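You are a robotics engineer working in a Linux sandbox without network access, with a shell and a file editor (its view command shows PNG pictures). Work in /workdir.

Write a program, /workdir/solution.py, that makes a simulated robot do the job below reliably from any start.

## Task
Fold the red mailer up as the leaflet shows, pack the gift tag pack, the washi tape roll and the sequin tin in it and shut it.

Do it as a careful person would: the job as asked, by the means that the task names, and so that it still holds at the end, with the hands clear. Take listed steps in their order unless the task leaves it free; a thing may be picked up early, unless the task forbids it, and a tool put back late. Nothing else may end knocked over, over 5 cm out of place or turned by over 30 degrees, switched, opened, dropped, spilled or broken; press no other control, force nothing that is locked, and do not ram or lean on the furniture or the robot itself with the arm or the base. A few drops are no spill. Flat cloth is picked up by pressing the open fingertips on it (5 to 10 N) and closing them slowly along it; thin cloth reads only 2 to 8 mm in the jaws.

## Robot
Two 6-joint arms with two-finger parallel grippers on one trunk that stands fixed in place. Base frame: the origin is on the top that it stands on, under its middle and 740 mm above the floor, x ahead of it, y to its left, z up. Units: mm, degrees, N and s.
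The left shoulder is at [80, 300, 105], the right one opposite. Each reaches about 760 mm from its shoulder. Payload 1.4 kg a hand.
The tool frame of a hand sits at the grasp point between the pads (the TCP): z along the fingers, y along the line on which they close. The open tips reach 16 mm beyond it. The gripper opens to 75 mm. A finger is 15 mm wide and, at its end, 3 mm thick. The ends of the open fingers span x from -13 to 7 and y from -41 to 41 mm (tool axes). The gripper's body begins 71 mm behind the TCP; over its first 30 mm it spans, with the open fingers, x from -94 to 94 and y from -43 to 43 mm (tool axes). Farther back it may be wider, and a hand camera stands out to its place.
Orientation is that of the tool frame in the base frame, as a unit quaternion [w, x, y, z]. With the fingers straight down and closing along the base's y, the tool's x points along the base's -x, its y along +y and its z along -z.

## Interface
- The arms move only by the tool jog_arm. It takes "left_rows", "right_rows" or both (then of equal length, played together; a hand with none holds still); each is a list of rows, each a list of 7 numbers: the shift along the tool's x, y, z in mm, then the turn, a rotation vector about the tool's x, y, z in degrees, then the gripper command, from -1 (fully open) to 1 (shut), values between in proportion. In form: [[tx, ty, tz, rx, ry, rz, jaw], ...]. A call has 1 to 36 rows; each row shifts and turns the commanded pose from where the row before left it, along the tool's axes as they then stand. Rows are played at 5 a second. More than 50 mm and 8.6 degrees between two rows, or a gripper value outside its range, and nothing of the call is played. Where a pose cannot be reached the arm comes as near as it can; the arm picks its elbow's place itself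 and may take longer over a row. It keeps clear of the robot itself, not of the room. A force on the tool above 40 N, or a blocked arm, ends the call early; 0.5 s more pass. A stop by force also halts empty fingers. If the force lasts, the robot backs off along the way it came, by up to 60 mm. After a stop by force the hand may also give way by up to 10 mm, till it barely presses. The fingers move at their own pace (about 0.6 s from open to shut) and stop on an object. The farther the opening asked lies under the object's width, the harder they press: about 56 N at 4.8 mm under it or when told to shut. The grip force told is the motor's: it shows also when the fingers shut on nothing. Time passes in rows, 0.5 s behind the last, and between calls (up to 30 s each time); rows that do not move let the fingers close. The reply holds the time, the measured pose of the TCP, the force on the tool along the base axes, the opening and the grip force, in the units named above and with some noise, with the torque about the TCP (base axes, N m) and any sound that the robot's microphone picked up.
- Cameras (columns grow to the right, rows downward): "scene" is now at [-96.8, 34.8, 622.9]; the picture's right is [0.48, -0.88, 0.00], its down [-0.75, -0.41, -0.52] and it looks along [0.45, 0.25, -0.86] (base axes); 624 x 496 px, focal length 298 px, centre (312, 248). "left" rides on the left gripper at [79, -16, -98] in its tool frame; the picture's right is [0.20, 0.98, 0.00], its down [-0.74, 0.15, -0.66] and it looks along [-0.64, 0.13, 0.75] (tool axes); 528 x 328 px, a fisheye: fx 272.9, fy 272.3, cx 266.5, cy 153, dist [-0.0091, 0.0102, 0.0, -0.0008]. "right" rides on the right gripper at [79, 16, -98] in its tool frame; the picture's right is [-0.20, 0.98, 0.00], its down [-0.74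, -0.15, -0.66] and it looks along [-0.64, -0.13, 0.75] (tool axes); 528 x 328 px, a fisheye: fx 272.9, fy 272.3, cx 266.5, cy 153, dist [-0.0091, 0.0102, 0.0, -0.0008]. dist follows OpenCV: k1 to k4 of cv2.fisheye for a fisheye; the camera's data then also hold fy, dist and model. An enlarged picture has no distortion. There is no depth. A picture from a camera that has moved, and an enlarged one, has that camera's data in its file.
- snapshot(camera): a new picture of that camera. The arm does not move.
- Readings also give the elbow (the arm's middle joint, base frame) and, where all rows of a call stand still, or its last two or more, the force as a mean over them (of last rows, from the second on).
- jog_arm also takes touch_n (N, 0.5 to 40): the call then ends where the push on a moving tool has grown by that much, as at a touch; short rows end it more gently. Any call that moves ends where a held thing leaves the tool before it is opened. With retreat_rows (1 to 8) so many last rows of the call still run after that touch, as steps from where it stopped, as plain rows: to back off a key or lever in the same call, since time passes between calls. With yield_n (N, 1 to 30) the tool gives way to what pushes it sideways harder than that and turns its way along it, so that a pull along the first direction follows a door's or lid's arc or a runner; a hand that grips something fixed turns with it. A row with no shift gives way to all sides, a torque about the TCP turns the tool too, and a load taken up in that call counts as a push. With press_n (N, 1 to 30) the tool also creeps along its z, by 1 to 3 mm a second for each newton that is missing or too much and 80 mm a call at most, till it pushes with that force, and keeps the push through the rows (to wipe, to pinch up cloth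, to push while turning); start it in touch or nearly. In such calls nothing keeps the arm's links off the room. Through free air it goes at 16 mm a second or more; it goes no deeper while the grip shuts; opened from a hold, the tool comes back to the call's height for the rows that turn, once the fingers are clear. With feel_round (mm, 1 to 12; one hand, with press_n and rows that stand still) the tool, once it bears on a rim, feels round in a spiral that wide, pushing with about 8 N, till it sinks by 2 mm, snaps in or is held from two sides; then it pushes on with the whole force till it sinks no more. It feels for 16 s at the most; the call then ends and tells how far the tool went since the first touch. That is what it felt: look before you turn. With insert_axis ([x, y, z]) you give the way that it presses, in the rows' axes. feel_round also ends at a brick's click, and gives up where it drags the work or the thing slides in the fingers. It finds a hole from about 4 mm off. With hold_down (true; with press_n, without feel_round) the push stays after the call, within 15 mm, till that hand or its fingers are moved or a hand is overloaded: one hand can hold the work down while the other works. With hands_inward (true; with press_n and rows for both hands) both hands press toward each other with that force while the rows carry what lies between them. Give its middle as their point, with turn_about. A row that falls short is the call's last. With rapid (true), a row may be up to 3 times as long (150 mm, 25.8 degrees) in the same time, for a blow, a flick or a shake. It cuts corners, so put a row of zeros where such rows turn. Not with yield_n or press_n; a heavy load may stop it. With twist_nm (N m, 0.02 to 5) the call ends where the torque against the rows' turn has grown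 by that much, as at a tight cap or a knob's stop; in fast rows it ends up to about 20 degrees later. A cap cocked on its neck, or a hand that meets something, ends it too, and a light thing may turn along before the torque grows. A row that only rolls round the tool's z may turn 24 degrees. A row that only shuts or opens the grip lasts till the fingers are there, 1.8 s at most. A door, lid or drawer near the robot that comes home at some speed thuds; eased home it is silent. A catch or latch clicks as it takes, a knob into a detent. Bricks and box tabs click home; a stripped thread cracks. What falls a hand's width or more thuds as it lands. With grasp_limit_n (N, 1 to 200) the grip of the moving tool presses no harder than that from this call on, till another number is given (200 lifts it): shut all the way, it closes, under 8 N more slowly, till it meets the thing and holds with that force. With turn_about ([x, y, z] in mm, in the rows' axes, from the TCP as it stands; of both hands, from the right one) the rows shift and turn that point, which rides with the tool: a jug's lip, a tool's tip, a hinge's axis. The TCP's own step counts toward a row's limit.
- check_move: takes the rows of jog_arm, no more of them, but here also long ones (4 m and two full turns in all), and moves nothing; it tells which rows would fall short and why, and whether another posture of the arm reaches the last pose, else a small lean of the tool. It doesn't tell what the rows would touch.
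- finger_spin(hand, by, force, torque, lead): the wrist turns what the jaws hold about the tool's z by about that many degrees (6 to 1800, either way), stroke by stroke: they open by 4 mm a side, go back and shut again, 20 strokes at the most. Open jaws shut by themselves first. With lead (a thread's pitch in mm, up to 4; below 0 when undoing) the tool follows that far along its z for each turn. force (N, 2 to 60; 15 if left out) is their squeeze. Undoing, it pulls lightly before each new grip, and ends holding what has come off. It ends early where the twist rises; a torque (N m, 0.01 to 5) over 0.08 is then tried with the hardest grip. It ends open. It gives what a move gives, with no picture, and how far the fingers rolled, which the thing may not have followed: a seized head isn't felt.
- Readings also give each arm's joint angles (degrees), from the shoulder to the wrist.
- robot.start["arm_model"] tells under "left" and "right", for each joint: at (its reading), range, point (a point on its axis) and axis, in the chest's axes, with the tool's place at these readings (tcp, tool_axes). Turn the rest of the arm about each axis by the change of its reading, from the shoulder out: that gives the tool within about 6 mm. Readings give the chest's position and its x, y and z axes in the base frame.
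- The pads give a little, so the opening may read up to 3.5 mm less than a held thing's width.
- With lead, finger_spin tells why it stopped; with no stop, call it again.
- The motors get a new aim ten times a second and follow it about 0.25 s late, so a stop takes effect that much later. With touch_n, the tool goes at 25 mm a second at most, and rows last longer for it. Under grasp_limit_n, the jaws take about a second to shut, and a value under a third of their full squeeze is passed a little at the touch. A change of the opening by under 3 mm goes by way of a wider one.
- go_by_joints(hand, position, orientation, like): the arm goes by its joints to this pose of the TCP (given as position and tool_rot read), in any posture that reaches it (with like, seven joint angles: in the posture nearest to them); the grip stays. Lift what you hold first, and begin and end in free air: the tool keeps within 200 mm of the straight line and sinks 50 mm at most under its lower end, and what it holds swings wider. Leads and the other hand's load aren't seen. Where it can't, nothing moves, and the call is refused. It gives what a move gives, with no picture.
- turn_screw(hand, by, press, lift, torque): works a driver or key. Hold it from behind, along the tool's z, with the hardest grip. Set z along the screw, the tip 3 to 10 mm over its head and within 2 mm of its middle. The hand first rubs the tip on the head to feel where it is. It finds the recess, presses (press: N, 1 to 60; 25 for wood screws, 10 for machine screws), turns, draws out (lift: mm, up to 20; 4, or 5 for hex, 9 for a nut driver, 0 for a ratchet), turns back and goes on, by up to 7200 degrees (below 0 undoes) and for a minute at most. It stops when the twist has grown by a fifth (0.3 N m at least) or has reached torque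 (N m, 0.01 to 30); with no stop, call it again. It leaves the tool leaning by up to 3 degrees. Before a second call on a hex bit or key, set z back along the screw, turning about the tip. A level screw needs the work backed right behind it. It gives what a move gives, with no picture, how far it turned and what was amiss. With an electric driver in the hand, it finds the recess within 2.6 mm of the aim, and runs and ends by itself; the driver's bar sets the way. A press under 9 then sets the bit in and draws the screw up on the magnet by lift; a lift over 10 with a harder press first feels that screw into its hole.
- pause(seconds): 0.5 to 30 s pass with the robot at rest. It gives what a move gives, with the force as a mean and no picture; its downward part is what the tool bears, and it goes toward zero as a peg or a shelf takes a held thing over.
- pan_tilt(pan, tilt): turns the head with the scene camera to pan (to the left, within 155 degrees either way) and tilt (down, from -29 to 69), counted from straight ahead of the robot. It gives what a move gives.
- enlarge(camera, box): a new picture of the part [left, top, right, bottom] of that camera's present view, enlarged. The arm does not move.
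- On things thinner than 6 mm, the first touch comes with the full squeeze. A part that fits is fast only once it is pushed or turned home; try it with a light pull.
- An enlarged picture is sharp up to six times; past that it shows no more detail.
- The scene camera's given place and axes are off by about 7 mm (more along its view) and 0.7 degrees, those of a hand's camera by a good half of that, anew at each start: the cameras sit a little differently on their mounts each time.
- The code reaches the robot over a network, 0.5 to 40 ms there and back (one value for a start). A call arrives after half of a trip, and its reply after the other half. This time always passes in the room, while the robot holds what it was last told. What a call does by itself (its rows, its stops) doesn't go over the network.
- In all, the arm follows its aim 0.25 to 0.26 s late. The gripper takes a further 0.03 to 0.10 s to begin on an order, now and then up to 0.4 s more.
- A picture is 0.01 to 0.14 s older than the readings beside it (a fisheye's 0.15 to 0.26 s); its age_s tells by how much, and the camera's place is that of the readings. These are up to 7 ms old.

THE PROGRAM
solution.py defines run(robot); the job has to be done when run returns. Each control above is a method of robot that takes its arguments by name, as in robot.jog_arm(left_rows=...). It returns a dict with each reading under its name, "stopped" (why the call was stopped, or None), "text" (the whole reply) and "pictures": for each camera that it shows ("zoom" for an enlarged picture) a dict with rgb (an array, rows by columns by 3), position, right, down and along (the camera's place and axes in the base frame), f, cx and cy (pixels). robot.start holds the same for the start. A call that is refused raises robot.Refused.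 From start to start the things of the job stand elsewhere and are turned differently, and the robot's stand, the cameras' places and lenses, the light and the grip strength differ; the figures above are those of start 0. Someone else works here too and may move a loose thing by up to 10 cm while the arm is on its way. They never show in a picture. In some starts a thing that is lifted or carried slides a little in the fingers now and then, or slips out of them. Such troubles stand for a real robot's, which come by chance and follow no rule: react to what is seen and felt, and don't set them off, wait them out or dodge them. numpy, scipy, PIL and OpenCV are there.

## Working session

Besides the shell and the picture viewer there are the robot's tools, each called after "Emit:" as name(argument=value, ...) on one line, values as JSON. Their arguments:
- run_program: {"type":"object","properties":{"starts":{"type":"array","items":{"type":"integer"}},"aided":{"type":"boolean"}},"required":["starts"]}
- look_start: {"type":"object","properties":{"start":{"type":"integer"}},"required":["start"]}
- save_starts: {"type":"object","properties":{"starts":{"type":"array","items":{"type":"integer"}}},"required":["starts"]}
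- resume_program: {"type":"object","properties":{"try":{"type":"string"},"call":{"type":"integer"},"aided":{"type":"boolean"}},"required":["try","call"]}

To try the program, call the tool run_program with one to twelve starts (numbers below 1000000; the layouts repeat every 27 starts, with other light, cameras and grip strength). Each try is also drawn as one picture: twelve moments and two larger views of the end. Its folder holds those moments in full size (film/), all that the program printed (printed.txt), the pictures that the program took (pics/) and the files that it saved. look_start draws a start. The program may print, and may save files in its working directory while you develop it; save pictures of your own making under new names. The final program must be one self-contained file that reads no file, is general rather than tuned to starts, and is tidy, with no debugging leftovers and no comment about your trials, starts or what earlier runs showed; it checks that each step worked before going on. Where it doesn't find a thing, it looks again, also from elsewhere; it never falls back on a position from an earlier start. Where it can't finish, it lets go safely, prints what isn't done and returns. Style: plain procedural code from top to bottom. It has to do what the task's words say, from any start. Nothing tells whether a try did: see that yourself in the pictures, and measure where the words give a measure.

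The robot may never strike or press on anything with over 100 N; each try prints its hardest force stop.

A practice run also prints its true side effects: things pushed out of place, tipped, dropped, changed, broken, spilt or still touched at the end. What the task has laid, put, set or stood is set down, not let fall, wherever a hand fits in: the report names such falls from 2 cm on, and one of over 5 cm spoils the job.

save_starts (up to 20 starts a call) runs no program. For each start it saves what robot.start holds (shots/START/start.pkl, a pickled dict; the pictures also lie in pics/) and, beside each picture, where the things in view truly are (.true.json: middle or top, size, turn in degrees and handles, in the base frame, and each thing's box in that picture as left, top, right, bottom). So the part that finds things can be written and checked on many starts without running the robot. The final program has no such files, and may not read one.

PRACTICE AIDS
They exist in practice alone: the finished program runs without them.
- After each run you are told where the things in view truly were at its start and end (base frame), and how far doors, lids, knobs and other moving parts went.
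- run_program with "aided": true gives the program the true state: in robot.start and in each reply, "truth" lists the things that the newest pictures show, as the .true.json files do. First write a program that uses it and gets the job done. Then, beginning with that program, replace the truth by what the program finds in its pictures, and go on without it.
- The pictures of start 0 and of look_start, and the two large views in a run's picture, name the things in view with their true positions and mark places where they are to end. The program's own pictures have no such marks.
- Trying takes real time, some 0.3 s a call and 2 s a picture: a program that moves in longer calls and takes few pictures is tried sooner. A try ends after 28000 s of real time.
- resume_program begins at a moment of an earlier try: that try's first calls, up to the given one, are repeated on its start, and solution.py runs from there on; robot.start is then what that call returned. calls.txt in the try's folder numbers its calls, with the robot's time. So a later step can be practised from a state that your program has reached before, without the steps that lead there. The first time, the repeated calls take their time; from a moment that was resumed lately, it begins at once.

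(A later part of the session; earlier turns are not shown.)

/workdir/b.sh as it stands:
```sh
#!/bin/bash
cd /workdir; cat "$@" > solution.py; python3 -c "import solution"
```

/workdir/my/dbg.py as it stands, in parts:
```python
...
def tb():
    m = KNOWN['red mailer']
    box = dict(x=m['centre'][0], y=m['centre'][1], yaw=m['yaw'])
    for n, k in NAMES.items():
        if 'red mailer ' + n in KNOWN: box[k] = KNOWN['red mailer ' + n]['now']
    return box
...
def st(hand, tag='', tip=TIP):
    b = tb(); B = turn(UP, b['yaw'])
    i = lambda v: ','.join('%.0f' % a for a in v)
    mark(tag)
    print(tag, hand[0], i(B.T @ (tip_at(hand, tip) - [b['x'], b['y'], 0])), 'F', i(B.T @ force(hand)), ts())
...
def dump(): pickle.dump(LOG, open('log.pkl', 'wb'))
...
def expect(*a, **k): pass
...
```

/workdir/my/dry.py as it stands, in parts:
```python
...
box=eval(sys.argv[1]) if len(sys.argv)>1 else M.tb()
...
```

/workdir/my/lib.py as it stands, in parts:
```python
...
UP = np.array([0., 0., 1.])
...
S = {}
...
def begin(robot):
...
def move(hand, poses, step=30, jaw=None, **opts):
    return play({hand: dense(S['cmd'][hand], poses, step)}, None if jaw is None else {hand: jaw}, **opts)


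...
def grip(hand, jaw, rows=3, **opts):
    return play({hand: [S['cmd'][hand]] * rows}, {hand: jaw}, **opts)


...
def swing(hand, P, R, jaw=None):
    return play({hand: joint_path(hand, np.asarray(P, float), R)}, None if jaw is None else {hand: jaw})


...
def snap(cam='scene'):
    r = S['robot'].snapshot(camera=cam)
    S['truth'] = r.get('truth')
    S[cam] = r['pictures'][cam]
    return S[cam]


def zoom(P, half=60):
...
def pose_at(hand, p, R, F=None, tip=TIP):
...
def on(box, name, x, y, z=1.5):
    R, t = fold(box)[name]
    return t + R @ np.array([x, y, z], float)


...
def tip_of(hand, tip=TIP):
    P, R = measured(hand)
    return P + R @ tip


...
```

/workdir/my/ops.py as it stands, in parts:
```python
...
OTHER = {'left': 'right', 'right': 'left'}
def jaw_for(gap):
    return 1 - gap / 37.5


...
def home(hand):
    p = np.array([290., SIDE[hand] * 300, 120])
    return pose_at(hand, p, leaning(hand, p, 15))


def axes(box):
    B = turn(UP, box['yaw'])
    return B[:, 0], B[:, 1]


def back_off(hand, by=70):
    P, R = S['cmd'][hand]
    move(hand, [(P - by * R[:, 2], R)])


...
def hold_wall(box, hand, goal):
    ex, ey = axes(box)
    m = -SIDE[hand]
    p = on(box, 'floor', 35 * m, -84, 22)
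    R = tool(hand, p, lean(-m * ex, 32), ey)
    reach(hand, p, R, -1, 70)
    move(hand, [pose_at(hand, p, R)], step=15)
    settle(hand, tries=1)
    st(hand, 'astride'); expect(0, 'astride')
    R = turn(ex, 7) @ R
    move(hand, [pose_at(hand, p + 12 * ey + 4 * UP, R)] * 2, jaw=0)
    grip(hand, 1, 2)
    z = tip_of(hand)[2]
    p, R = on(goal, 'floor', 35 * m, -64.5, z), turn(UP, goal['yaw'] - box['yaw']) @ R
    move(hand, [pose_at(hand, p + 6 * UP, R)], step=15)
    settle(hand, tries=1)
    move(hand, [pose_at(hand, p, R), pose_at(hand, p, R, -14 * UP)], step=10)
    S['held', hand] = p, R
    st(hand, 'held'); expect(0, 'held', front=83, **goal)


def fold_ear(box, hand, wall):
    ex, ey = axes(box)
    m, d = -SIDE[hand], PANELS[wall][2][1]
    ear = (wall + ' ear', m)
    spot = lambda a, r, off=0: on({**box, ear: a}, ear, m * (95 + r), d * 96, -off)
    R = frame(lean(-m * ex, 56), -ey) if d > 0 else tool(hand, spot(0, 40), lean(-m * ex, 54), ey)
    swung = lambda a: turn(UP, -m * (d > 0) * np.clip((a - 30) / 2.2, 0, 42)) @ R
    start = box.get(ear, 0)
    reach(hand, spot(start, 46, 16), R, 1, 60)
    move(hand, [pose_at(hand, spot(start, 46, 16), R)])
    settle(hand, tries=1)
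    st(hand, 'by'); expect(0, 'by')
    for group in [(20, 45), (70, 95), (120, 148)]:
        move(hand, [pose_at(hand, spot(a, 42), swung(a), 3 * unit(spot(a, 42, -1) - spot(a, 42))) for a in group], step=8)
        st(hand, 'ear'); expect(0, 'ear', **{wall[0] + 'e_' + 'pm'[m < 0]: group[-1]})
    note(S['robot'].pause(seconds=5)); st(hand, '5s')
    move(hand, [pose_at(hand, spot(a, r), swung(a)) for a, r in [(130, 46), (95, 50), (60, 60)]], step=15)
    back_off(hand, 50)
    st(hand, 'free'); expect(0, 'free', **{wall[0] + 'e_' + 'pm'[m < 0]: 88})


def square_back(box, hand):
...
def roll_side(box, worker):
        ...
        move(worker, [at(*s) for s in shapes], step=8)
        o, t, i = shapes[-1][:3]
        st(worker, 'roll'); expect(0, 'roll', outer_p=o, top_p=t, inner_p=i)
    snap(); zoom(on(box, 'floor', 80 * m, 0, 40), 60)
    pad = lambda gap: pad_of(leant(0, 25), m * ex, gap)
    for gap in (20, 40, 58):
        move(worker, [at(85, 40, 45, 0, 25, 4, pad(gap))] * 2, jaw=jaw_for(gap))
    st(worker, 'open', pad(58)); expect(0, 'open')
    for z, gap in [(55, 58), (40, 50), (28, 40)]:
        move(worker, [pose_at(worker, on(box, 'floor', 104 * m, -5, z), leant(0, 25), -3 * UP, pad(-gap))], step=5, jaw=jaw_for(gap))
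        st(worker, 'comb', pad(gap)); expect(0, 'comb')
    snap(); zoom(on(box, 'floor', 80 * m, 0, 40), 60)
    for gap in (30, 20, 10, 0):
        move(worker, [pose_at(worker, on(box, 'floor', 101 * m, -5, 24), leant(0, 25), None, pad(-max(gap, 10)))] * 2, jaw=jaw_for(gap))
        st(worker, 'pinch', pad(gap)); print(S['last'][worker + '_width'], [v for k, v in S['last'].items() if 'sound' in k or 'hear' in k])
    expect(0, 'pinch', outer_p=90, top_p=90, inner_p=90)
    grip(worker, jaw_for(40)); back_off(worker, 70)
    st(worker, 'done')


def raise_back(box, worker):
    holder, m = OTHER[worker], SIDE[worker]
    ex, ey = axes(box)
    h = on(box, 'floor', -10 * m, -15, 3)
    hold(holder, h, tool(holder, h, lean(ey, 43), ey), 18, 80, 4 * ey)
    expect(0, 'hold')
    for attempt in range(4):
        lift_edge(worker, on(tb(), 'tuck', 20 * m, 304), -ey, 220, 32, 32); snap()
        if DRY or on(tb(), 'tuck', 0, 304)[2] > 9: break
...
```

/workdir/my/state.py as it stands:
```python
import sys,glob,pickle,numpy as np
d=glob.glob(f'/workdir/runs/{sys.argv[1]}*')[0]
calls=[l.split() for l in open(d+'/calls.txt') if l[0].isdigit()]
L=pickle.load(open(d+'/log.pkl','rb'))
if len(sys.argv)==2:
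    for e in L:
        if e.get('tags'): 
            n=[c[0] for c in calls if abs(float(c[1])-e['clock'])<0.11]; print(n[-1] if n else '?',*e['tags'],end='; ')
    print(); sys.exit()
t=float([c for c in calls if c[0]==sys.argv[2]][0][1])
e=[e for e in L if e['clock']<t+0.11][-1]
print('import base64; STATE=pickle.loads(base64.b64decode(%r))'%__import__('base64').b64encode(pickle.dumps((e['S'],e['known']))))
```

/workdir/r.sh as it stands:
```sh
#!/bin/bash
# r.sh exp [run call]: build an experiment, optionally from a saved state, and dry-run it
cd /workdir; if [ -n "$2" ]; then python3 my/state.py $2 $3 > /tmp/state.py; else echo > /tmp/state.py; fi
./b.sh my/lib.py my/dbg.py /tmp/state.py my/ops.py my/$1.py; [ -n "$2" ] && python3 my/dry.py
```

```bash
cd /workdir; python3 my/state.py 054; cat > my/e18.py <<'E'
def run(robot):
    begin(robot); snap(); box=tb(); worker='right'; m=1; ex,ey=axes(box)
    R=S['cmd'][worker][1]
    move(worker,[pose_at(worker,on(box,'floor',88*m,-3,24),R)],step=6); st(worker,'low')
    r=grip(worker,1,3); print(r['text']); st(worker,'pinch')
    snap(); zoom(on(box, 'floor', 80 * m, 0, 40), 60)
    grip(worker, jaw_for(40)); st(worker,'open'); back_off(worker, 70)
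    st(worker, 'done')
    swing('right',*home('right')); grip('left',jaw_for(40)); back_off('left',70); swing('left',*home('left')); snap(); st('right','end'); zoom(on(tb(),'floor',0,0,50),90)
    dump()
E
./r.sh e18 054 186 | head -3
```

```text
162 behind; 164 square; 166 free; 171 tilted; 172 under; 173 flat; 174 roll; 175 roll; 178 roll; 181 open; 182 comb; 183 comb; 186 comb; 187 pinch; 

calls 8 rows 46
```

Emit:
resume_program(try="054_start0", call=186, aided=true)

```text
start 0: the program ran to its end; ended at 307 s after 13 calls; force stops 0; side effects: none; picture: runs/055_start0/film.png
truly, at the start (base frame, mm): red mailer middle [210.0, 154.0, 2.0], turned 111.0 degrees; gift tag pack middle [198.0, 640.0, 14.0], turned 37.0 degrees; red mailer inside top [206.0, 153.0, 3.0], turned 111.0 degrees; washi tape roll middle [248.0, 565.0, 14.0], turned 34.0 degrees; sequin tin middle [299.0, 491.0, 14.0], turned 34.0 degrees; red mailer right front ear middle [252.0, 302.0, 2.0], turned to -0.0 degrees (shut 90.0, open 0.0); red mailer front wall middle [297.0, 188.0, 2.0], turned to 0.0 degrees (shut 90.0, open 0.0); red mailer left front ear middle [340.0, 73.0, 2.0], turned to -0.0 degrees (shut 90.0, open 0.0); red mailer right outer wall middle [163.0, 276.0, 2.0], turned to 0.0 degrees (shut 90.0, open 0.0); red mailer right wall top middle [150.0, 310.0, 2.0], turned to 0.0 degrees (shut 90.0, open 0.0); red mailer right inner wall middle [137.0, 343.0, 2.0], turned to 0.0 degrees (shut 90.0, open 0.0); red mailer left inner wall middle [282.0, -35.0, 2.0], turned to 0.0 degrees (shut 90.0, open 0.0); red mailer left outer wall middle [257.0, 32.0, 2.0], turned to 0.0 degrees (shut 90.0, open 0.0); small kit board middle [248.0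, 565.0, 3.0], turned 34.0 degrees; red mailer left wall top middle [269.0, -2.0, 2.0], turned to 0.0 degrees (shut 90.0, open 0.0); red mailer right back ear middle [79.0, 235.0, 2.0], turned to 0.0 degrees (shut 90.0, open 0.0)
truly, at the end (base frame, mm): red mailer middle [266.0, 53.0, 2.0], turned -97.0 degrees; red mailer inside top [270.0, 52.0, 3.0], turned -97.0 degrees; washi tape roll middle [248.0, 565.0, 14.0], turned 34.0 degrees; sequin tin middle [299.0, 491.0, 14.0], turned 34.0 degrees; red mailer left inner wall middle [290.0, 253.0, 3.0], turned to 0.9 degrees (shut 90.0, open 0.0); red mailer left wall top middle [286.0, 218.0, 2.0], turned to 0.8 degrees (shut 90.0, open 0.0); red mailer left lid wing middle [365.0, 153.0, 125.0], turned to -0.1 degrees (shut 90.0, open 0.0); red mailer left front ear middle [200.0, 184.0, 26.0], turned to -0.2 degrees (shut 90.0, open 0.0); red mailer left outer wall middle [281.0, 183.0, 2.0], turned to 0.0 degrees (shut 90.0, open 0.0); red mailer left back ear middle [351.0, 166.0, 31.0], turned to -5.4 degrees (shut 90.0, open 0.0); red mailer right wall top middle [249.0, -86.0, 55.0], turned to 50.3 degrees (shut 90.0, open 0.0); red mailer right lid wing middle [338.0, -68.0, 125.0], turned to 1.2 degrees (shut 90.0, open 0.0); red mailer right inner wall middle [253.0, -56.0, 70.0], turned to 57.4 degrees (shut 90.0, open 0.0); red mailer right outer wall middle [252.0, -66.0, 27.0], turned to 50.1 degrees (shut 90.0, open 0.0); red mailer right back ear middle [295.0, -49.0, 38.0], turned to 84.4 degrees (shut 90.0, open 0.0); red mailer lid middle [352.0, 42.0, 124.0], turned to 2.4 degrees (shut 90.0, open 0.0)
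truly, parts that move: red mailer right front ear turns from 90 (shut) to 0 (open) degrees: -0 at the start, -0 to 97 on the way, 89.4 at the end; red mailer front wall turns from 90 (shut) to 0 (open) degrees: 0 at the start, 0 to 91.1 on the way, 53.1 at the end; red mailer left front ear turns from 90 (shut) to 0 (open) degrees: -0 at the start, -0.3 to -0 on the way, -0.2 at the end; red mailer right outer wall turns from 90 (shut) to 0 (open) degrees: 0 at the start, 0 to 90.6 on the way, 50.1 at the end; red mailer right wall top turns from 90 (shut) to 0 (open) degrees: 0 at the start, 0 to 96.6 on the way, 50.3 at the end; red mailer right inner wall turns from 90 (shut) to 0 (open) degrees: 0 at the start, 0 to 112.5 on the way, 57.4 at the end; red mailer left inner wall turns from 90 (shut) to 0 (open) degrees: 0 at the start, -0.1 to 1.3 on the way, 0.9 at the end; red mailer left outer wall turns from 90 (shut) to 0 (open) degrees: 0 at the start, 0 to 2.2 on the way, 0 at the end
low r 82,-4,32 F -2,-2,1 (269,3,-90) F91 B86 L3 T-1 fe+95 be+90 w+1 o+90 t+97 i+46 be--5 t-1 i-1
clock: 294.8
left_position: [207.2, 51.9, 37.0]
left_tool_rot: [0.178, 0.678, 0.685, -0.199]
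left_ft_force: [-1.0, 0.4, 18.2]
left_mean force: [-0.01, 0.7, 17.51]
left_wrist_torque: [-0.22, -0.15, 0.22]
left_width: 2.1
left_finger_force: 56.1
left_joint angles: [52.8, -6.9, 0.0, 133.4, 28.9, 70.6, -32.4]
left_elbow: [52.8, 308.9, 367.0]
right_position: [260.2, -88.5, 45.3]
right_tool_rot: [0.211, 0.021, 0.977, -0.009]
right_ft_force: [-0.5, -6.2, 1.6]
right_mean force: [-1.4, -5.0, 2.26]
right_wrist_torque: [1.02, -0.14, -0.05]
right_width: 8.8
right_finger_force: 56.0
right_joint angles: [51.2, -0.6, 0.0, 123.4, 42.5, 109.7, 51.1]
right_elbow: [71.0, -285.9, 369.1]
right joints allow a turn about the tool's z of: [70.0, -40.0]
chest position: [0.0, 0.1, 105.1]
chest axes: [[1.0, 0.0, 0.0002], [0.0, 1.0, 0.0001], [-0.0002, -0.0001, 1.0]]
head pan, tilt: [5.0, 60.0]
pinch r 94,-4,32 F 6,-1,2 (270,5,-89) F91 B86 L3 T-1 fe+90 be+90 w+1 o+90 t+68 i+112 be--5 t-1 i-1
open r 88,-3,31 F 0,-0,1 (270,5,-89) F91 B85 L3 T-1 fe+90 be+89 w+1 o+88 t+69 i+83 be--5 t-1 i-1
done r 88,-35,84 F 1,-0,-2 (270,5,-89) F91 B84 L3 T-1 fe+89 be+85 w+1 o+51 t+51 i+59 be--5 t-1 i-1
end r 346,68,122 F -1,1,0 (266,53,-97) F53 B78 L2 T-1 fe+89 be+84 w+1 o+50 t+50 i+57 be--5
```

```bash
cd /workdir; cat > my/e18.py <<'E'
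def run(robot):
    begin(robot); snap(); box=tb(); worker='right'; m=1; ex,ey=axes(box); S['strict']=0
    R=S['cmd'][worker][1]
    def show(r,tag): 
        st(worker,tag); print('   ',r[worker+'_width'],r[worker+'_finger_force'],[(k,v) for k,v in r.items() if not any(w in k for w in ('left','right','chest','head','clock','text','pictures','truth','stopped'))])
    move(worker,[pose_at(worker,on(box,'floor',90*m,-3,33),R)],step=6); st(worker,'low')
    for gap,z in [(24,28),(16,20),(12,12),(9,6)]:
        show(grip(worker,jaw_for(gap),2),'gap')
        show(move(worker,[pose_at(worker,on(box,'floor',95*m,-3,z),R)],step=4),'down')
    snap(); zoom(on(box, 'floor', 80 * m, 0, 40), 60)
    grip(worker, jaw_for(40)); st(worker,'open'); back_off(worker, 80)
    st(worker, 'done')
    swing('right',*home('right')); snap(); st('right','end'); zoom(on(tb(),'floor',60,0,30),70)
    dump()
E
./r.sh e18 054 186 | head -0
```

```text
Exception ignored on flushing sys.stdout:
BrokenPipeError: [Errno 32] Broken pipe
```

Emit:
resume_program(try="054_start0", call=186, aided=true)

```text
start 0: the program ran to its end; ended at 309 s after 17 calls; force stops 0; side effects: parcel front is still touched; picture: runs/056_start0/film.png
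truly, at the start (base frame, mm): red mailer middle [210.0, 154.0, 2.0], turned 111.0 degrees; gift tag pack middle [198.0, 640.0, 14.0], turned 37.0 degrees; red mailer inside top [206.0, 153.0, 3.0], turned 111.0 degrees; washi tape roll middle [248.0, 565.0, 14.0], turned 34.0 degrees; sequin tin middle [299.0, 491.0, 14.0], turned 34.0 degrees; red mailer right front ear middle [252.0, 302.0, 2.0], turned to -0.0 degrees (shut 90.0, open 0.0); red mailer front wall middle [297.0, 188.0, 2.0], turned to 0.0 degrees (shut 90.0, open 0.0); red mailer left front ear middle [340.0, 73.0, 2.0], turned to -0.0 degrees (shut 90.0, open 0.0); red mailer right outer wall middle [163.0, 276.0, 2.0], turned to 0.0 degrees (shut 90.0, open 0.0); red mailer right wall top middle [150.0, 310.0, 2.0], turned to 0.0 degrees (shut 90.0, open 0.0); red mailer right inner wall middle [137.0, 343.0, 2.0], turned to 0.0 degrees (shut 90.0, open 0.0); red mailer left inner wall middle [282.0, -35.0, 2.0], turned to 0.0 degrees (shut 90.0, open 0.0); red mailer left outer wall middle [257.0, 32.0, 2.0], turned to 0.0 degrees (shut 90.0, open 0.0); small kit board middle [248.0, 565.0, 3.0], turned 34.0 degrees; red mailer left wall top middle [269.0, -2.0, 2.0], turned to 0.0 degrees (shut 90.0, open 0.0); red mailer right back ear middle [79.0, 235.0, 2.0], turned to 0.0 degrees (shut 90.0, open 0.0)
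truly, at the end (base frame, mm): red mailer middle [269.0, 4.0, 2.0], turned -90.0 degrees; red mailer inside top [273.0, 4.0, 3.0], turned -90.0 degrees; washi tape roll middle [248.0, 565.0, 14.0], turned 34.0 degrees; sequin tin middle [299.0, 491.0, 14.0], turned 34.0 degrees; red mailer front wall middle [208.0, 4.0, 34.0], turned to 91.1 degrees (shut 90.0, open 0.0); red mailer left front ear middle [208.0, 126.0, 33.0], turned to -0.2 degrees (shut 90.0, open 0.0); red mailer left outer wall middle [269.0, 135.0, 2.0], turned to 0.7 degrees (shut 90.0, open 0.0); red mailer back wall middle [334.0, 4.0, 34.0], turned to 83.6 degrees (shut 90.0, open 0.0); red mailer left wall top middle [269.0, 171.0, 2.0], turned to 1.2 degrees (shut 90.0, open 0.0); red mailer right front ear middle [235.0, -91.0, 32.0], turned to 89.4 degrees (shut 90.0, open 0.0); red mailer left back ear middle [336.0, 126.0, 32.0], turned to -5.4 degrees (shut 90.0, open 0.0); red mailer right inner wall middle [269.0, -102.0, 68.0], turned to 57.2 degrees (shut 90.0, open 0.0); red mailer lid middle [341.0, 4.0, 126.0], turned to 2.6 degrees (shut 90.0, open 0.0); red mailer left inner wall middle [269.0, 206.0, 4.0], turned to 1.2 degrees (shut 90.0, open 0.0); red mailer left lid wing middle [342.0, 115.0, 127.0], turned to -0.1 degrees (shut 90.0, open 0.0); red mailer right back ear middle [306.0, -94.0, 36.0], turned to 84.7 degrees (shut 90.0, open 0.0)
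truly, parts that move: red mailer right front ear turns from 90 (shut) to 0 (open) degrees: -0 at the start, -0 to 97 on the way, 89.4 at the end; red mailer front wall turns from 90 (shut) to 0 (open) degrees: 0 at the start, 0 to 91.1 on the way, 91.1 at the end; red mailer left front ear turns from 90 (shut) to 0 (open) degrees: -0 at the start, -0.2 to -0 on the way, -0.2 at the end; red mailer right outer wall turns from 90 (shut) to 0 (open) degrees: 0 at the start, 0 to 90.5 on the way, 51.9 at the end; red mailer right wall top turns from 90 (shut) to 0 (open) degrees: 0 at the start, 0 to 98 on the way, 56.3 at the end; red mailer right inner wall turns from 90 (shut) to 0 (open) degrees: 0 at the start, 0 to 104.6 on the way, 57.2 at the end; red mailer left inner wall turns from 90 (shut) to 0 (open) degrees: 0 at the start, 0 to 1.2 on the way, 1.2 at the end; red mailer left outer wall turns from 90 (shut) to 0 (open) degrees: 0 at the start, 0 to 0.7 on the way, 0.7 at the end
low r 82,-4,36 F -2,-1,-1 (269,3,-90) F91 B85 L3 T-1 fe+95 be+92 w+1 o+89 t+95 i+45 be--5 t-1 i-1
gap r 89,-4,37 F 3,-1,-1 (269,3,-90) F91 B86 L3 T-1 fe+90 be+92 w+1 o+90 t+98 i+62 be--5 t-1 i-1
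    22.1 9.1 []
down r 89,-2,36 F 1,-0,2 (269,3,-90) F91 B86 L3 T-1 fe+90 be+92 w+1 o+90 t+98 i+61 be--5 t-1 i-1
    24.1 1.5 []
gap r 90,-2,37 F 2,0,4 (269,4,-90) F91 B86 L3 T-1 fe+94 be+92 w+1 o+90 t+84 i+80 be--5 t-1 i-1
    17.9 22.6 []
down r 90,-2,37 F 2,-1,10 (269,4,-90) F91 B86 L3 T-1 fe+94 be+92 w+1 o+90 t+84 i+81 be--5 t-1 i-1
    17.8 22.0 []
gap r 90,-2,37 F 6,-0,9 (269,4,-90) F91 B86 L3 T-1 fe+94 be+92 w+1 o+90 t+79 i+88 be--5 t-1 i-1
    15.9 55.9 []
down r 91,-2,36 F 5,-3,16 (269,4,-90) F91 B86 L3 T-1 fe+93 be+92 w+1 o+90 t+76 i+94 be--5 t-1 i-1
    14.8 30.2 []
gap r 91,-2,36 F 7,-1,15 (269,4,-90) F91 B86 L3 T-1 fe+93 be+92 w+1 o+90 t+73 i+98 be--5 t-1 i-1
    13.5 56.2 []
down r 92,-2,36 F 5,-4,20 (269,4,-90) F91 B86 L3 T-1 fe+92 be+92 w+1 o+90 t+70 i+105 be--5 t-1 i-1
    11.7 29.8 []
open r 92,-1,38 F 0,0,0 (269,4,-90) F91 B85 L3 T-1 fe+90 be+92 w+1 o+88 t+70 i+82 be--5 t-1 i-1
done r 95,-36,76 F 1,-0,-2 (269,4,-90) F91 B84 L3 T-1 fe+89 be+92 w+1 o+60 t+56 i+58 be--5 t-1 i-1
end r 302,19,117 F -1,1,0 (269,4,-90) F91 B84 L3 T-1 fe+89 be+92 w+1 o+52 t+56 i+57 be--5 t-1 i-1
```

```bash
cd /workdir; cat > my/e18.py <<'E'
def run(robot):
    begin(robot); snap(); box=tb(); worker='right'; m=1; ex,ey=axes(box); S['strict']=0
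    R=S['cmd'][worker][1]
    def show(r,tag): 
        st(worker,tag); print('   ',r[worker+'_width'],r[worker+'_finger_force'],[(k,v) for k,v in r.items() if not any(w in k for w in ('left','right','chest','head','clock','text','pictures','truth','stopped'))])
    move(worker,[pose_at(worker,on(box,'floor',92*m,-3,36),R)],step=6); st(worker,'low')
    show(grip(worker,1,3,grasp_limit_n=8),'8N')
    show(grip(worker,1,3,grasp_limit_n=20),'20N')
    show(grip(worker,1,3,grasp_limit_n=200),'56N')
    show(grip(worker,1,4,grasp_limit_n=6),'6N')
    for z in (26,16,8):
        show(move(worker,[pose_at(worker,on(box,'floor',95*m,-3,z),R)],step=3),'down')
    snap(); zoom(on(box, 'floor', 80 * m, 0, 40), 60)
    grip(worker, jaw_for(40),grasp_limit_n=200); st(worker,'open'); back_off(worker, 80)
    st(worker, 'done')
    swing('right',*home('right')); snap(); st('right','end'); zoom(on(tb(),'floor',60,0,30),70)
    dump()
E
./r.sh e18 054 186 | tail -1
```

```text
calls 11 rows 44
```

Emit:
resume_program(try="054_start0", call=186, aided=true)

```text
start 0: the program ran to its end; ended at 309 s after 16 calls; force stops 0; side effects: parcel front is still touched; picture: runs/057_start0/film.png
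truly, at the start (base frame, mm): red mailer middle [210.0, 154.0, 2.0], turned 111.0 degrees; gift tag pack middle [198.0, 640.0, 14.0], turned 37.0 degrees; red mailer inside top [206.0, 153.0, 3.0], turned 111.0 degrees; washi tape roll middle [248.0, 565.0, 14.0], turned 34.0 degrees; sequin tin middle [299.0, 491.0, 14.0], turned 34.0 degrees; red mailer right front ear middle [252.0, 302.0, 2.0], turned to -0.0 degrees (shut 90.0, open 0.0); red mailer front wall middle [297.0, 188.0, 2.0], turned to 0.0 degrees (shut 90.0, open 0.0); red mailer left front ear middle [340.0, 73.0, 2.0], turned to -0.0 degrees (shut 90.0, open 0.0); red mailer right outer wall middle [163.0, 276.0, 2.0], turned to 0.0 degrees (shut 90.0, open 0.0); red mailer right wall top middle [150.0, 310.0, 2.0], turned to 0.0 degrees (shut 90.0, open 0.0); red mailer right inner wall middle [137.0, 343.0, 2.0], turned to 0.0 degrees (shut 90.0, open 0.0); red mailer left inner wall middle [282.0, -35.0, 2.0], turned to 0.0 degrees (shut 90.0, open 0.0); red mailer left outer wall middle [257.0, 32.0, 2.0], turned to 0.0 degrees (shut 90.0, open 0.0); small kit board middle [248.0, 565.0, 3.0], turned 34.0 degrees; red mailer left wall top middle [269.0, -2.0, 2.0], turned to 0.0 degrees (shut 90.0, open 0.0); red mailer right back ear middle [79.0, 235.0, 2.0], turned to 0.0 degrees (shut 90.0, open 0.0)
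truly, at the end (base frame, mm): red mailer middle [269.0, 4.0, 2.0], turned -90.0 degrees; red mailer inside top [273.0, 4.0, 3.0], turned -90.0 degrees; washi tape roll middle [248.0, 565.0, 14.0], turned 34.0 degrees; sequin tin middle [299.0, 491.0, 14.0], turned 34.0 degrees; red mailer front wall middle [208.0, 4.0, 34.0], turned to 91.0 degrees (shut 90.0, open 0.0); red mailer left front ear middle [208.0, 126.0, 33.0], turned to -0.2 degrees (shut 90.0, open 0.0); red mailer left outer wall middle [269.0, 135.0, 2.0], turned to 0.6 degrees (shut 90.0, open 0.0); red mailer back wall middle [333.0, 5.0, 34.0], turned to 86.1 degrees (shut 90.0, open 0.0); red mailer left wall top middle [269.0, 171.0, 2.0], turned to 1.2 degrees (shut 90.0, open 0.0); red mailer left back ear middle [335.0, 127.0, 32.0], turned to -5.4 degrees (shut 90.0, open 0.0); red mailer right inner wall middle [270.0, -87.0, 36.0], turned to 98.9 degrees (shut 90.0, open 0.0); red mailer right wall top middle [270.0, -91.0, 67.0], turned to 80.4 degrees (shut 90.0, open 0.0); red mailer right outer wall middle [270.0, -94.0, 34.0], turned to 89.7 degrees (shut 90.0, open 0.0); red mailer lid middle [336.0, 5.0, 126.0], turned to 2.7 degrees (shut 90.0, open 0.0); red mailer left lid wing middle [336.0, 116.0, 127.0], turned to -0.1 degrees (shut 90.0, open 0.0); red mailer left inner wall middle [268.0, 206.0, 4.0], turned to 1.2 degrees (shut 90.0, open 0.0)
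truly, parts that move: red mailer right front ear turns from 90 (shut) to 0 (open) degrees: -0 at the start, -0 to 97 on the way, 89.9 at the end; red mailer front wall turns from 90 (shut) to 0 (open) degrees: 0 at the start, 0 to 91.1 on the way, 91 at the end; red mailer left front ear turns from 90 (shut) to 0 (open) degrees: -0 at the start, -0.2 to -0 on the way, -0.2 at the end; red mailer right outer wall turns from 90 (shut) to 0 (open) degrees: 0 at the start, 0 to 90.4 on the way, 89.7 at the end; red mailer right wall top turns from 90 (shut) to 0 (open) degrees: 0 at the start, 0 to 98 on the way, 80.4 at the end; red mailer right inner wall turns from 90 (shut) to 0 (open) degrees: 0 at the start, 0 to 111 on the way, 98.9 at the end; red mailer left inner wall turns from 90 (shut) to 0 (open) degrees: 0 at the start, 0 to 1.2 on the way, 1.2 at the end; red mailer left outer wall turns from 90 (shut) to 0 (open) degrees: 0 at the start, 0 to 0.7 on the way, 0.6 at the end
low r 83,-3,37 F -2,-0,-2 (269,3,-90) F91 B85 L3 T-1 fe+93 be+92 w+1 o+89 t+95 i+44 be--5 t-1 i-1
8N r 89,-3,37 F 1,0,0 (269,3,-90) F91 B86 L3 T-1 fe+93 be+92 w+1 o+90 t+98 i+62 be--5 t-1 i-1
    22.4 6.5 []
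20N r 89,-3,37 F 1,-1,0 (269,3,-90) F91 B86 L3 T-1 fe+93 be+92 w+1 o+90 t+97 i+63 be--5 t-1 i-1
    21.6 16.1 []
56N r 94,-2,39 F 4,-0,0 (269,4,-90) F91 B86 L3 T-1 fe+90 be+92 w+1 o+90 t+69 i+111 be--5 t-1 i-1
    8.7 55.8 []
6N r 94,-2,39 F 1,1,1 (269,4,-90) F91 B86 L3 T-1 fe+90 be+92 w+1 o+90 t+70 i+110 be--5 t-1 i-1
    9.4 8.8 []
down r 94,-2,38 F 1,-1,7 (269,4,-90) F91 B86 L3 T-1 fe+90 be+92 w+1 o+90 t+71 i+109 be--5 t-1 i-1
    9.5 10.3 []
down r 94,-1,34 F 3,-1,10 (269,4,-90) F91 B86 L3 T-1 fe+90 be+92 w+1 o+90 t+80 i+100 be--5 t-1 i-1
    9.8 6.7 [('heard', 'click, click')]
down r 94,1,28 F 3,-2,11 (269,4,-90) F91 B86 L3 T-1 fe+90 be+92 w+1 o+90 t+80 i+100 be--5 t-1 i-1
    9.8 6.7 []
open r 95,0,17 F -1,-0,2 (269,4,-90) F91 B86 L3 T-1 fe+90 be+92 w+1 o+90 t+80 i+99 be--5 t-1 i-1
done r 96,-37,79 F -0,-1,-0 (269,4,-90) F91 B86 L3 T-1 fe+90 be+92 w+1 o+90 t+80 i+99 be--5 t-1 i-1
end r 303,19,118 F -0,-1,-1 (269,4,-90) F91 B86 L3 T-1 fe+90 be+92 w+1 o+90 t+80 i+99 be--5 t-1 i-1
```

```bash
cd /workdir; python3 my/state.py 057; python3 - <<'E'
s=open('my/ops.py').read()
s=s.replace("p = on(box, 'floor', 35 * m, -84, 22)\n","y = -61.5 - 32 * np.cos(np.radians(box['front']))\n    p = on(box, 'floor', 35 * m, y, 22)\n")
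s=s.replace("p + 12 * ey + 4 * UP, R)] * 2, jaw=0)","p + (-64 - y) * 0.6 * ey + 4 * UP, R)] * 2, jaw=0)")
s=s.replace("m * (95 + r), d * 96, -off)","m * (95 + r), d * 88, -off)")
i=s.index("    for gap in (30, 20, 10, 0):"); j=s.index("def raise_back")
s=s[:i]+'''    R = leant(0, 25)
    move(worker, [pose_at(worker, on(box, 'floor', 92 * m, -5, 36), R)], step=6)
    for attempt in range(3):
        grip(worker, 1, 3, grasp_limit_n=200); st(worker, 'squeeze')
        grip(worker, 1, 4, grasp_limit_n=6)
        heard = move(worker, [pose_at(worker, on(box, 'floor', 95 * m, -5, 8), R)], step=3).get('heard')
        st(worker, 'drag'); print(heard)
        if DRY or heard: break
    expect(0, 'pinch', outer_p=90, top_p=90, inner_p=90)
    grip(worker, jaw_for(36), grasp_limit_n=200); back_off(worker, 90)
    st(worker, 'done')


def let_go(hand):
    p, R = S.pop(('held', hand))
    move(hand, [pose_at(hand, tip_of(hand), R)], step=15)
    grip(hand, jaw_for(40)); back_off(hand, 80)
    swing(hand, *home(hand))


def make_side(worker):
    holder = OTHER[worker]
    hold_wall(tb(), holder, dict(x=275, y=0, yaw=270)); snap()
    fold_ear(tb(), worker, 'front'); snap()
    fold_ear(tb(), worker, 'back'); snap()
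    square_back(tb(), worker); snap()
    roll_side(tb(), worker); swing(worker, *home(worker))
    let_go(holder); snap(); st(worker, 'side')


'''+s[j:]
s=s.replace("[(55, 58), (40, 50), (28, 40)]","[(55, 58), (40, 50), (30, 40)]")
s=s.replace("    snap(); zoom(on(box, 'floor', 80 * m, 0, 40), 60)\n","")
open('my/ops.py','w').write(s)
E
cat > my/e18.py <<'E'
def run(robot):
    begin(robot); snap(); let_go('left'); snap(); st('left','let go')
    make_side('left'); zoom(on(tb(),'floor',0,0,60),80)
    dump()
E
./r.sh e18 057 202 | grep -E '!!|UNRE|calls'
```

```text
188 low; 189 8N; 190 20N; 191 56N; 192 6N; 193 down; 194 down; 197 down; 198 open; 199 done; 202 end; 
!! line 667 self l.body-r.body 7
calls 53 rows 306
```

Emit:
resume_program(try="057_start0", call=202, aided=true)

```text
start 0: the program ran to its end; ended at 431 s after 70 calls; force stops 0; side effects: none; picture: runs/058_start0/film.png
truly, at the start (base frame, mm): red mailer middle [210.0, 154.0, 2.0], turned 111.0 degrees; gift tag pack middle [198.0, 640.0, 14.0], turned 37.0 degrees; red mailer inside top [206.0, 153.0, 3.0], turned 111.0 degrees; washi tape roll middle [248.0, 565.0, 14.0], turned 34.0 degrees; sequin tin middle [299.0, 491.0, 14.0], turned 34.0 degrees; red mailer right front ear middle [252.0, 302.0, 2.0], turned to -0.0 degrees (shut 90.0, open 0.0); red mailer front wall middle [297.0, 188.0, 2.0], turned to 0.0 degrees (shut 90.0, open 0.0); red mailer left front ear middle [340.0, 73.0, 2.0], turned to -0.0 degrees (shut 90.0, open 0.0); red mailer right outer wall middle [163.0, 276.0, 2.0], turned to 0.0 degrees (shut 90.0, open 0.0); red mailer right wall top middle [150.0, 310.0, 2.0], turned to 0.0 degrees (shut 90.0, open 0.0); red mailer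 right inner wall middle [137.0, 343.0, 2.0], turned to 0.0 degrees (shut 90.0, open 0.0); red mailer left inner wall middle [282.0, -35.0, 2.0], turned to 0.0 degrees (shut 90.0, open 0.0); red mailer left outer wall middle [257.0, 32.0, 2.0], turned to 0.0 degrees (shut 90.0, open 0.0); small kit board middle [248.0, 565.0, 3.0], turned 34.0 degrees; red mailer left wall top middle [269.0, -2.0, 2.0], turned to 0.0 degrees (shut 90.0, open 0.0); red mailer right back ear middle [79.0, 235.0, 2.0], turned to 0.0 degrees (shut 90.0, open 0.0)
truly, at the end (base frame, mm): red mailer middle [282.0, -3.0, 2.0], turned -88.0 degrees; red mailer inside top [286.0, -3.0, 3.0], turned -88.0 degrees; washi tape roll middle [248.0, 565.0, 14.0], turned 34.0 degrees; sequin tin middle [299.0, 491.0, 14.0], turned 34.0 degrees; red mailer left lid wing middle [336.0, 110.0, 127.0], turned to -0.2 degrees (shut 90.0, open 0.0); red mailer right lid wing middle [343.0, -113.0, 127.0], turned to 1.0 degrees (shut 90.0, open 0.0); red mailer right wall top middle [285.0, -98.0, 67.0], turned to 80.5 degrees (shut 90.0, open 0.0); red mailer left wall top middle [279.0, 92.0, 67.0], turned to 81.6 degrees (shut 90.0, open 0.0); red mailer right outer wall middle [285.0, -102.0, 34.0], turned to 89.6 degrees (shut 90.0, open 0.0); red mailer left outer wall middle [279.0, 95.0, 34.0], turned to 89.6 degrees (shut 90.0, open 0.0); red mailer right front ear middle [250.0, -99.0, 34.0], turned to 89.6 degrees (shut 90.0, open 0.0); red mailer right inner wall middle [285.0, -95.0, 36.0], turned to 98.8 degrees (shut 90.0, open 0.0); red mailer left back ear middle [313.0, 93.0, 32.0], turned to 89.6 degrees (shut 90.0, open 0.0); red mailer left inner wall middle [279.0, 88.0, 36.0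], turned to 97.7 degrees (shut 90.0, open 0.0); red mailer left front ear middle [244.0, 91.0, 34.0], turned to 89.6 degrees (shut 90.0, open 0.0); small kit board middle [248.0, 565.0, 3.0], turned 34.0 degrees
truly, parts that move: red mailer right front ear turns from 90 (shut) to 0 (open) degrees: -0 at the start, -0 to 97 on the way, 89.6 at the end; red mailer front wall turns from 90 (shut) to 0 (open) degrees: 0 at the start, 0 to 91.1 on the way, 87 at the end; red mailer left front ear turns from 90 (shut) to 0 (open) degrees: -0 at the start, -0.2 to 160.9 on the way, 89.6 at the end; red mailer right outer wall turns from 90 (shut) to 0 (open) degrees: 0 at the start, 0 to 90.4 on the way, 89.6 at the end; red mailer right wall top turns from 90 (shut) to 0 (open) degrees: 0 at the start, 0 to 98 on the way, 80.5 at the end; red mailer right inner wall turns from 90 (shut) to 0 (open) degrees: 0 at the start, 0 to 111 on the way, 98.8 at the end; red mailer left inner wall turns from 90 (shut) to 0 (open) degrees: 0 at the start, 0 to 111.3 on the way, 97.7 at the end; red mailer left outer wall turns from 90 (shut) to 0 (open) degrees: 0 at the start, 0 to 90.4 on the way, 89.6 at the end
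 be+92 w+1 o+90 t+80 i+99 fe-94 be--5 t-1 i-1
ear l -124,25,29 F -2,3,0 (276,-1,-88 t4 z5) F84 B85 L2 T-1 fe+90 be+92 w+1 o+90 t+80 i+99 fe-94 be-58 t-1 i-1
ear l -90,18,31 F -1,2,-1 (276,-2,-88 t3 z5) F84 B85 L2 T-1 fe+90 be+92 w+1 o+90 t+80 i+99 fe-94 be-101 i-1
ear l -60,43,35 F -2,-1,1 (276,-2,-88 t3 z5) F84 B85 L2 T-1 fe+90 be+92 w+1 o+90 t+80 i+99 fe-94 be-159 i-1
5s l -60,43,35 F -2,-1,-0 (276,-2,-88 t3 z5) F84 B85 L2 T-1 fe+90 be+92 w+1 o+90 t+80 i+99 fe-94 be-159 i-1
free l -168,-3,54 F 2,1,-2 (276,-2,-88 t3 z5) F84 B85 L2 T-1 fe+90 be+92 w+1 o+90 t+80 i+99 fe-94 be-93 i-1
behind l -80,105,39 F -1,1,0 (276,-2,-88 t3 z5) F84 B85 L2 T-1 fe+90 be+92 w+1 o+90 t+80 i+99 fe-94 be-93 i-1
square l -79,66,34 F -1,6,0 (275,-1,-87 t4 z5) F84 B91 L2 T-1 fe+90 be+92 w+1 o+90 t+80 i+99 fe-94 be-93 i-1
free l -145,87,46 F 2,-3,0 (275,-1,-87 t3 z5) F84 B91 L2 T-1 fe+90 be+92 w+1 o+90 t+80 i+99 fe-94 be-93 i-1
tilted l -252,-6,15 F -1,1,0 (277,-3,-88 t9 z22) F84 B91 L2 T-1 fe+90 be+92 w+1 o+90 t+80 i+99 fe-94 be-93
under l -210,-5,14 F -1,1,-0 (277,-3,-88 t9 z22) F84 B91 L2 T-1 fe+90 be+92 w+1 o+90 t+80 i+99 fe-94 be-93
flat l -209,-6,13 F -3,2,-2 (279,-1,-88) F87 B91 L2 T-1 fe+90 be+92 w+1 o+90 t+80 i+99 fe-94 be-93 o-10 t-6 i-5
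roll l -174,-12,78 F -2,1,-0 (279,-1,-88) F87 B91 L2 T-1 fe+90 be+92 w+1 o+90 t+80 i+99 fe-94 be-93 o-41 t-8 i-7
roll l -94,-15,106 F -2,-0,-1 (279,-1,-88) F87 B91 L2 T-1 fe+90 be+92 w+1 o+90 t+80 i+99 fe-94 be-93 o-90 t-6 i-5
roll l -61,-15,78 F -2,-1,0 (279,-1,-88) F87 B91 L2 T-1 fe+90 be+92 w+1 o+90 t+80 i+99 fe-94 be-93 o-90 t-71 i-12
open l -58,-13,77 F 2,1,2 (279,-1,-88) F87 B91 L2 T-1 fe+90 be+92 w+1 o+90 t+80 i+99 fe-94 be-93 o-83 t-84 i-9
comb l -47,-13,57 F -1,0,2 (279,-1,-88) F87 B91 L2 T-1 fe+90 be+92 w+1 o+90 t+80 i+99 fe-94 be-93 o-90 t-98 i-10
comb l -50,-13,44 F -1,-1,3 (280,-1,-88) F87 B91 L2 T-1 fe+90 be+92 w+1 o+90 t+80 i+99 fe-93 be-93 o-90 t-99 i-24
comb l -61,-12,33 F 2,1,3 (280,-1,-88) F87 B91 L2 T-1 fe+90 be+92 w+1 o+90 t+80 i+99 fe-93 be-93 o-90 t-98 i-43
squeeze l -95,-11,39 F -0,-1,1 (280,-2,-88) F87 B91 L2 T-1 fe+90 be+92 w+1 o+90 t+80 i+99 fe-90 be-90 o-90 t-69 i-111
drag l -95,-8,26 F -3,-1,9 (280,-2,-88) F87 B91 L2 T-1 fe+90 be+92 w+1 o+90 t+80 i+99 fe-90 be-90 o-90 t-82 i-99
click, click
done l -96,-51,86 F -0,1,-1 (280,-2,-88) F87 B91 L2 T-1 fe+90 be+92 w+1 o+90 t+80 i+99 fe-90 be-90 o-90 t-82 i-98
side l -301,18,120 F 1,0,0 (282,-3,-88) F87 B91 L2 T-1 fe+90 be+92 o+90 t+80 i+99 fe-90 be-90 o-90 t-82 i-98
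```

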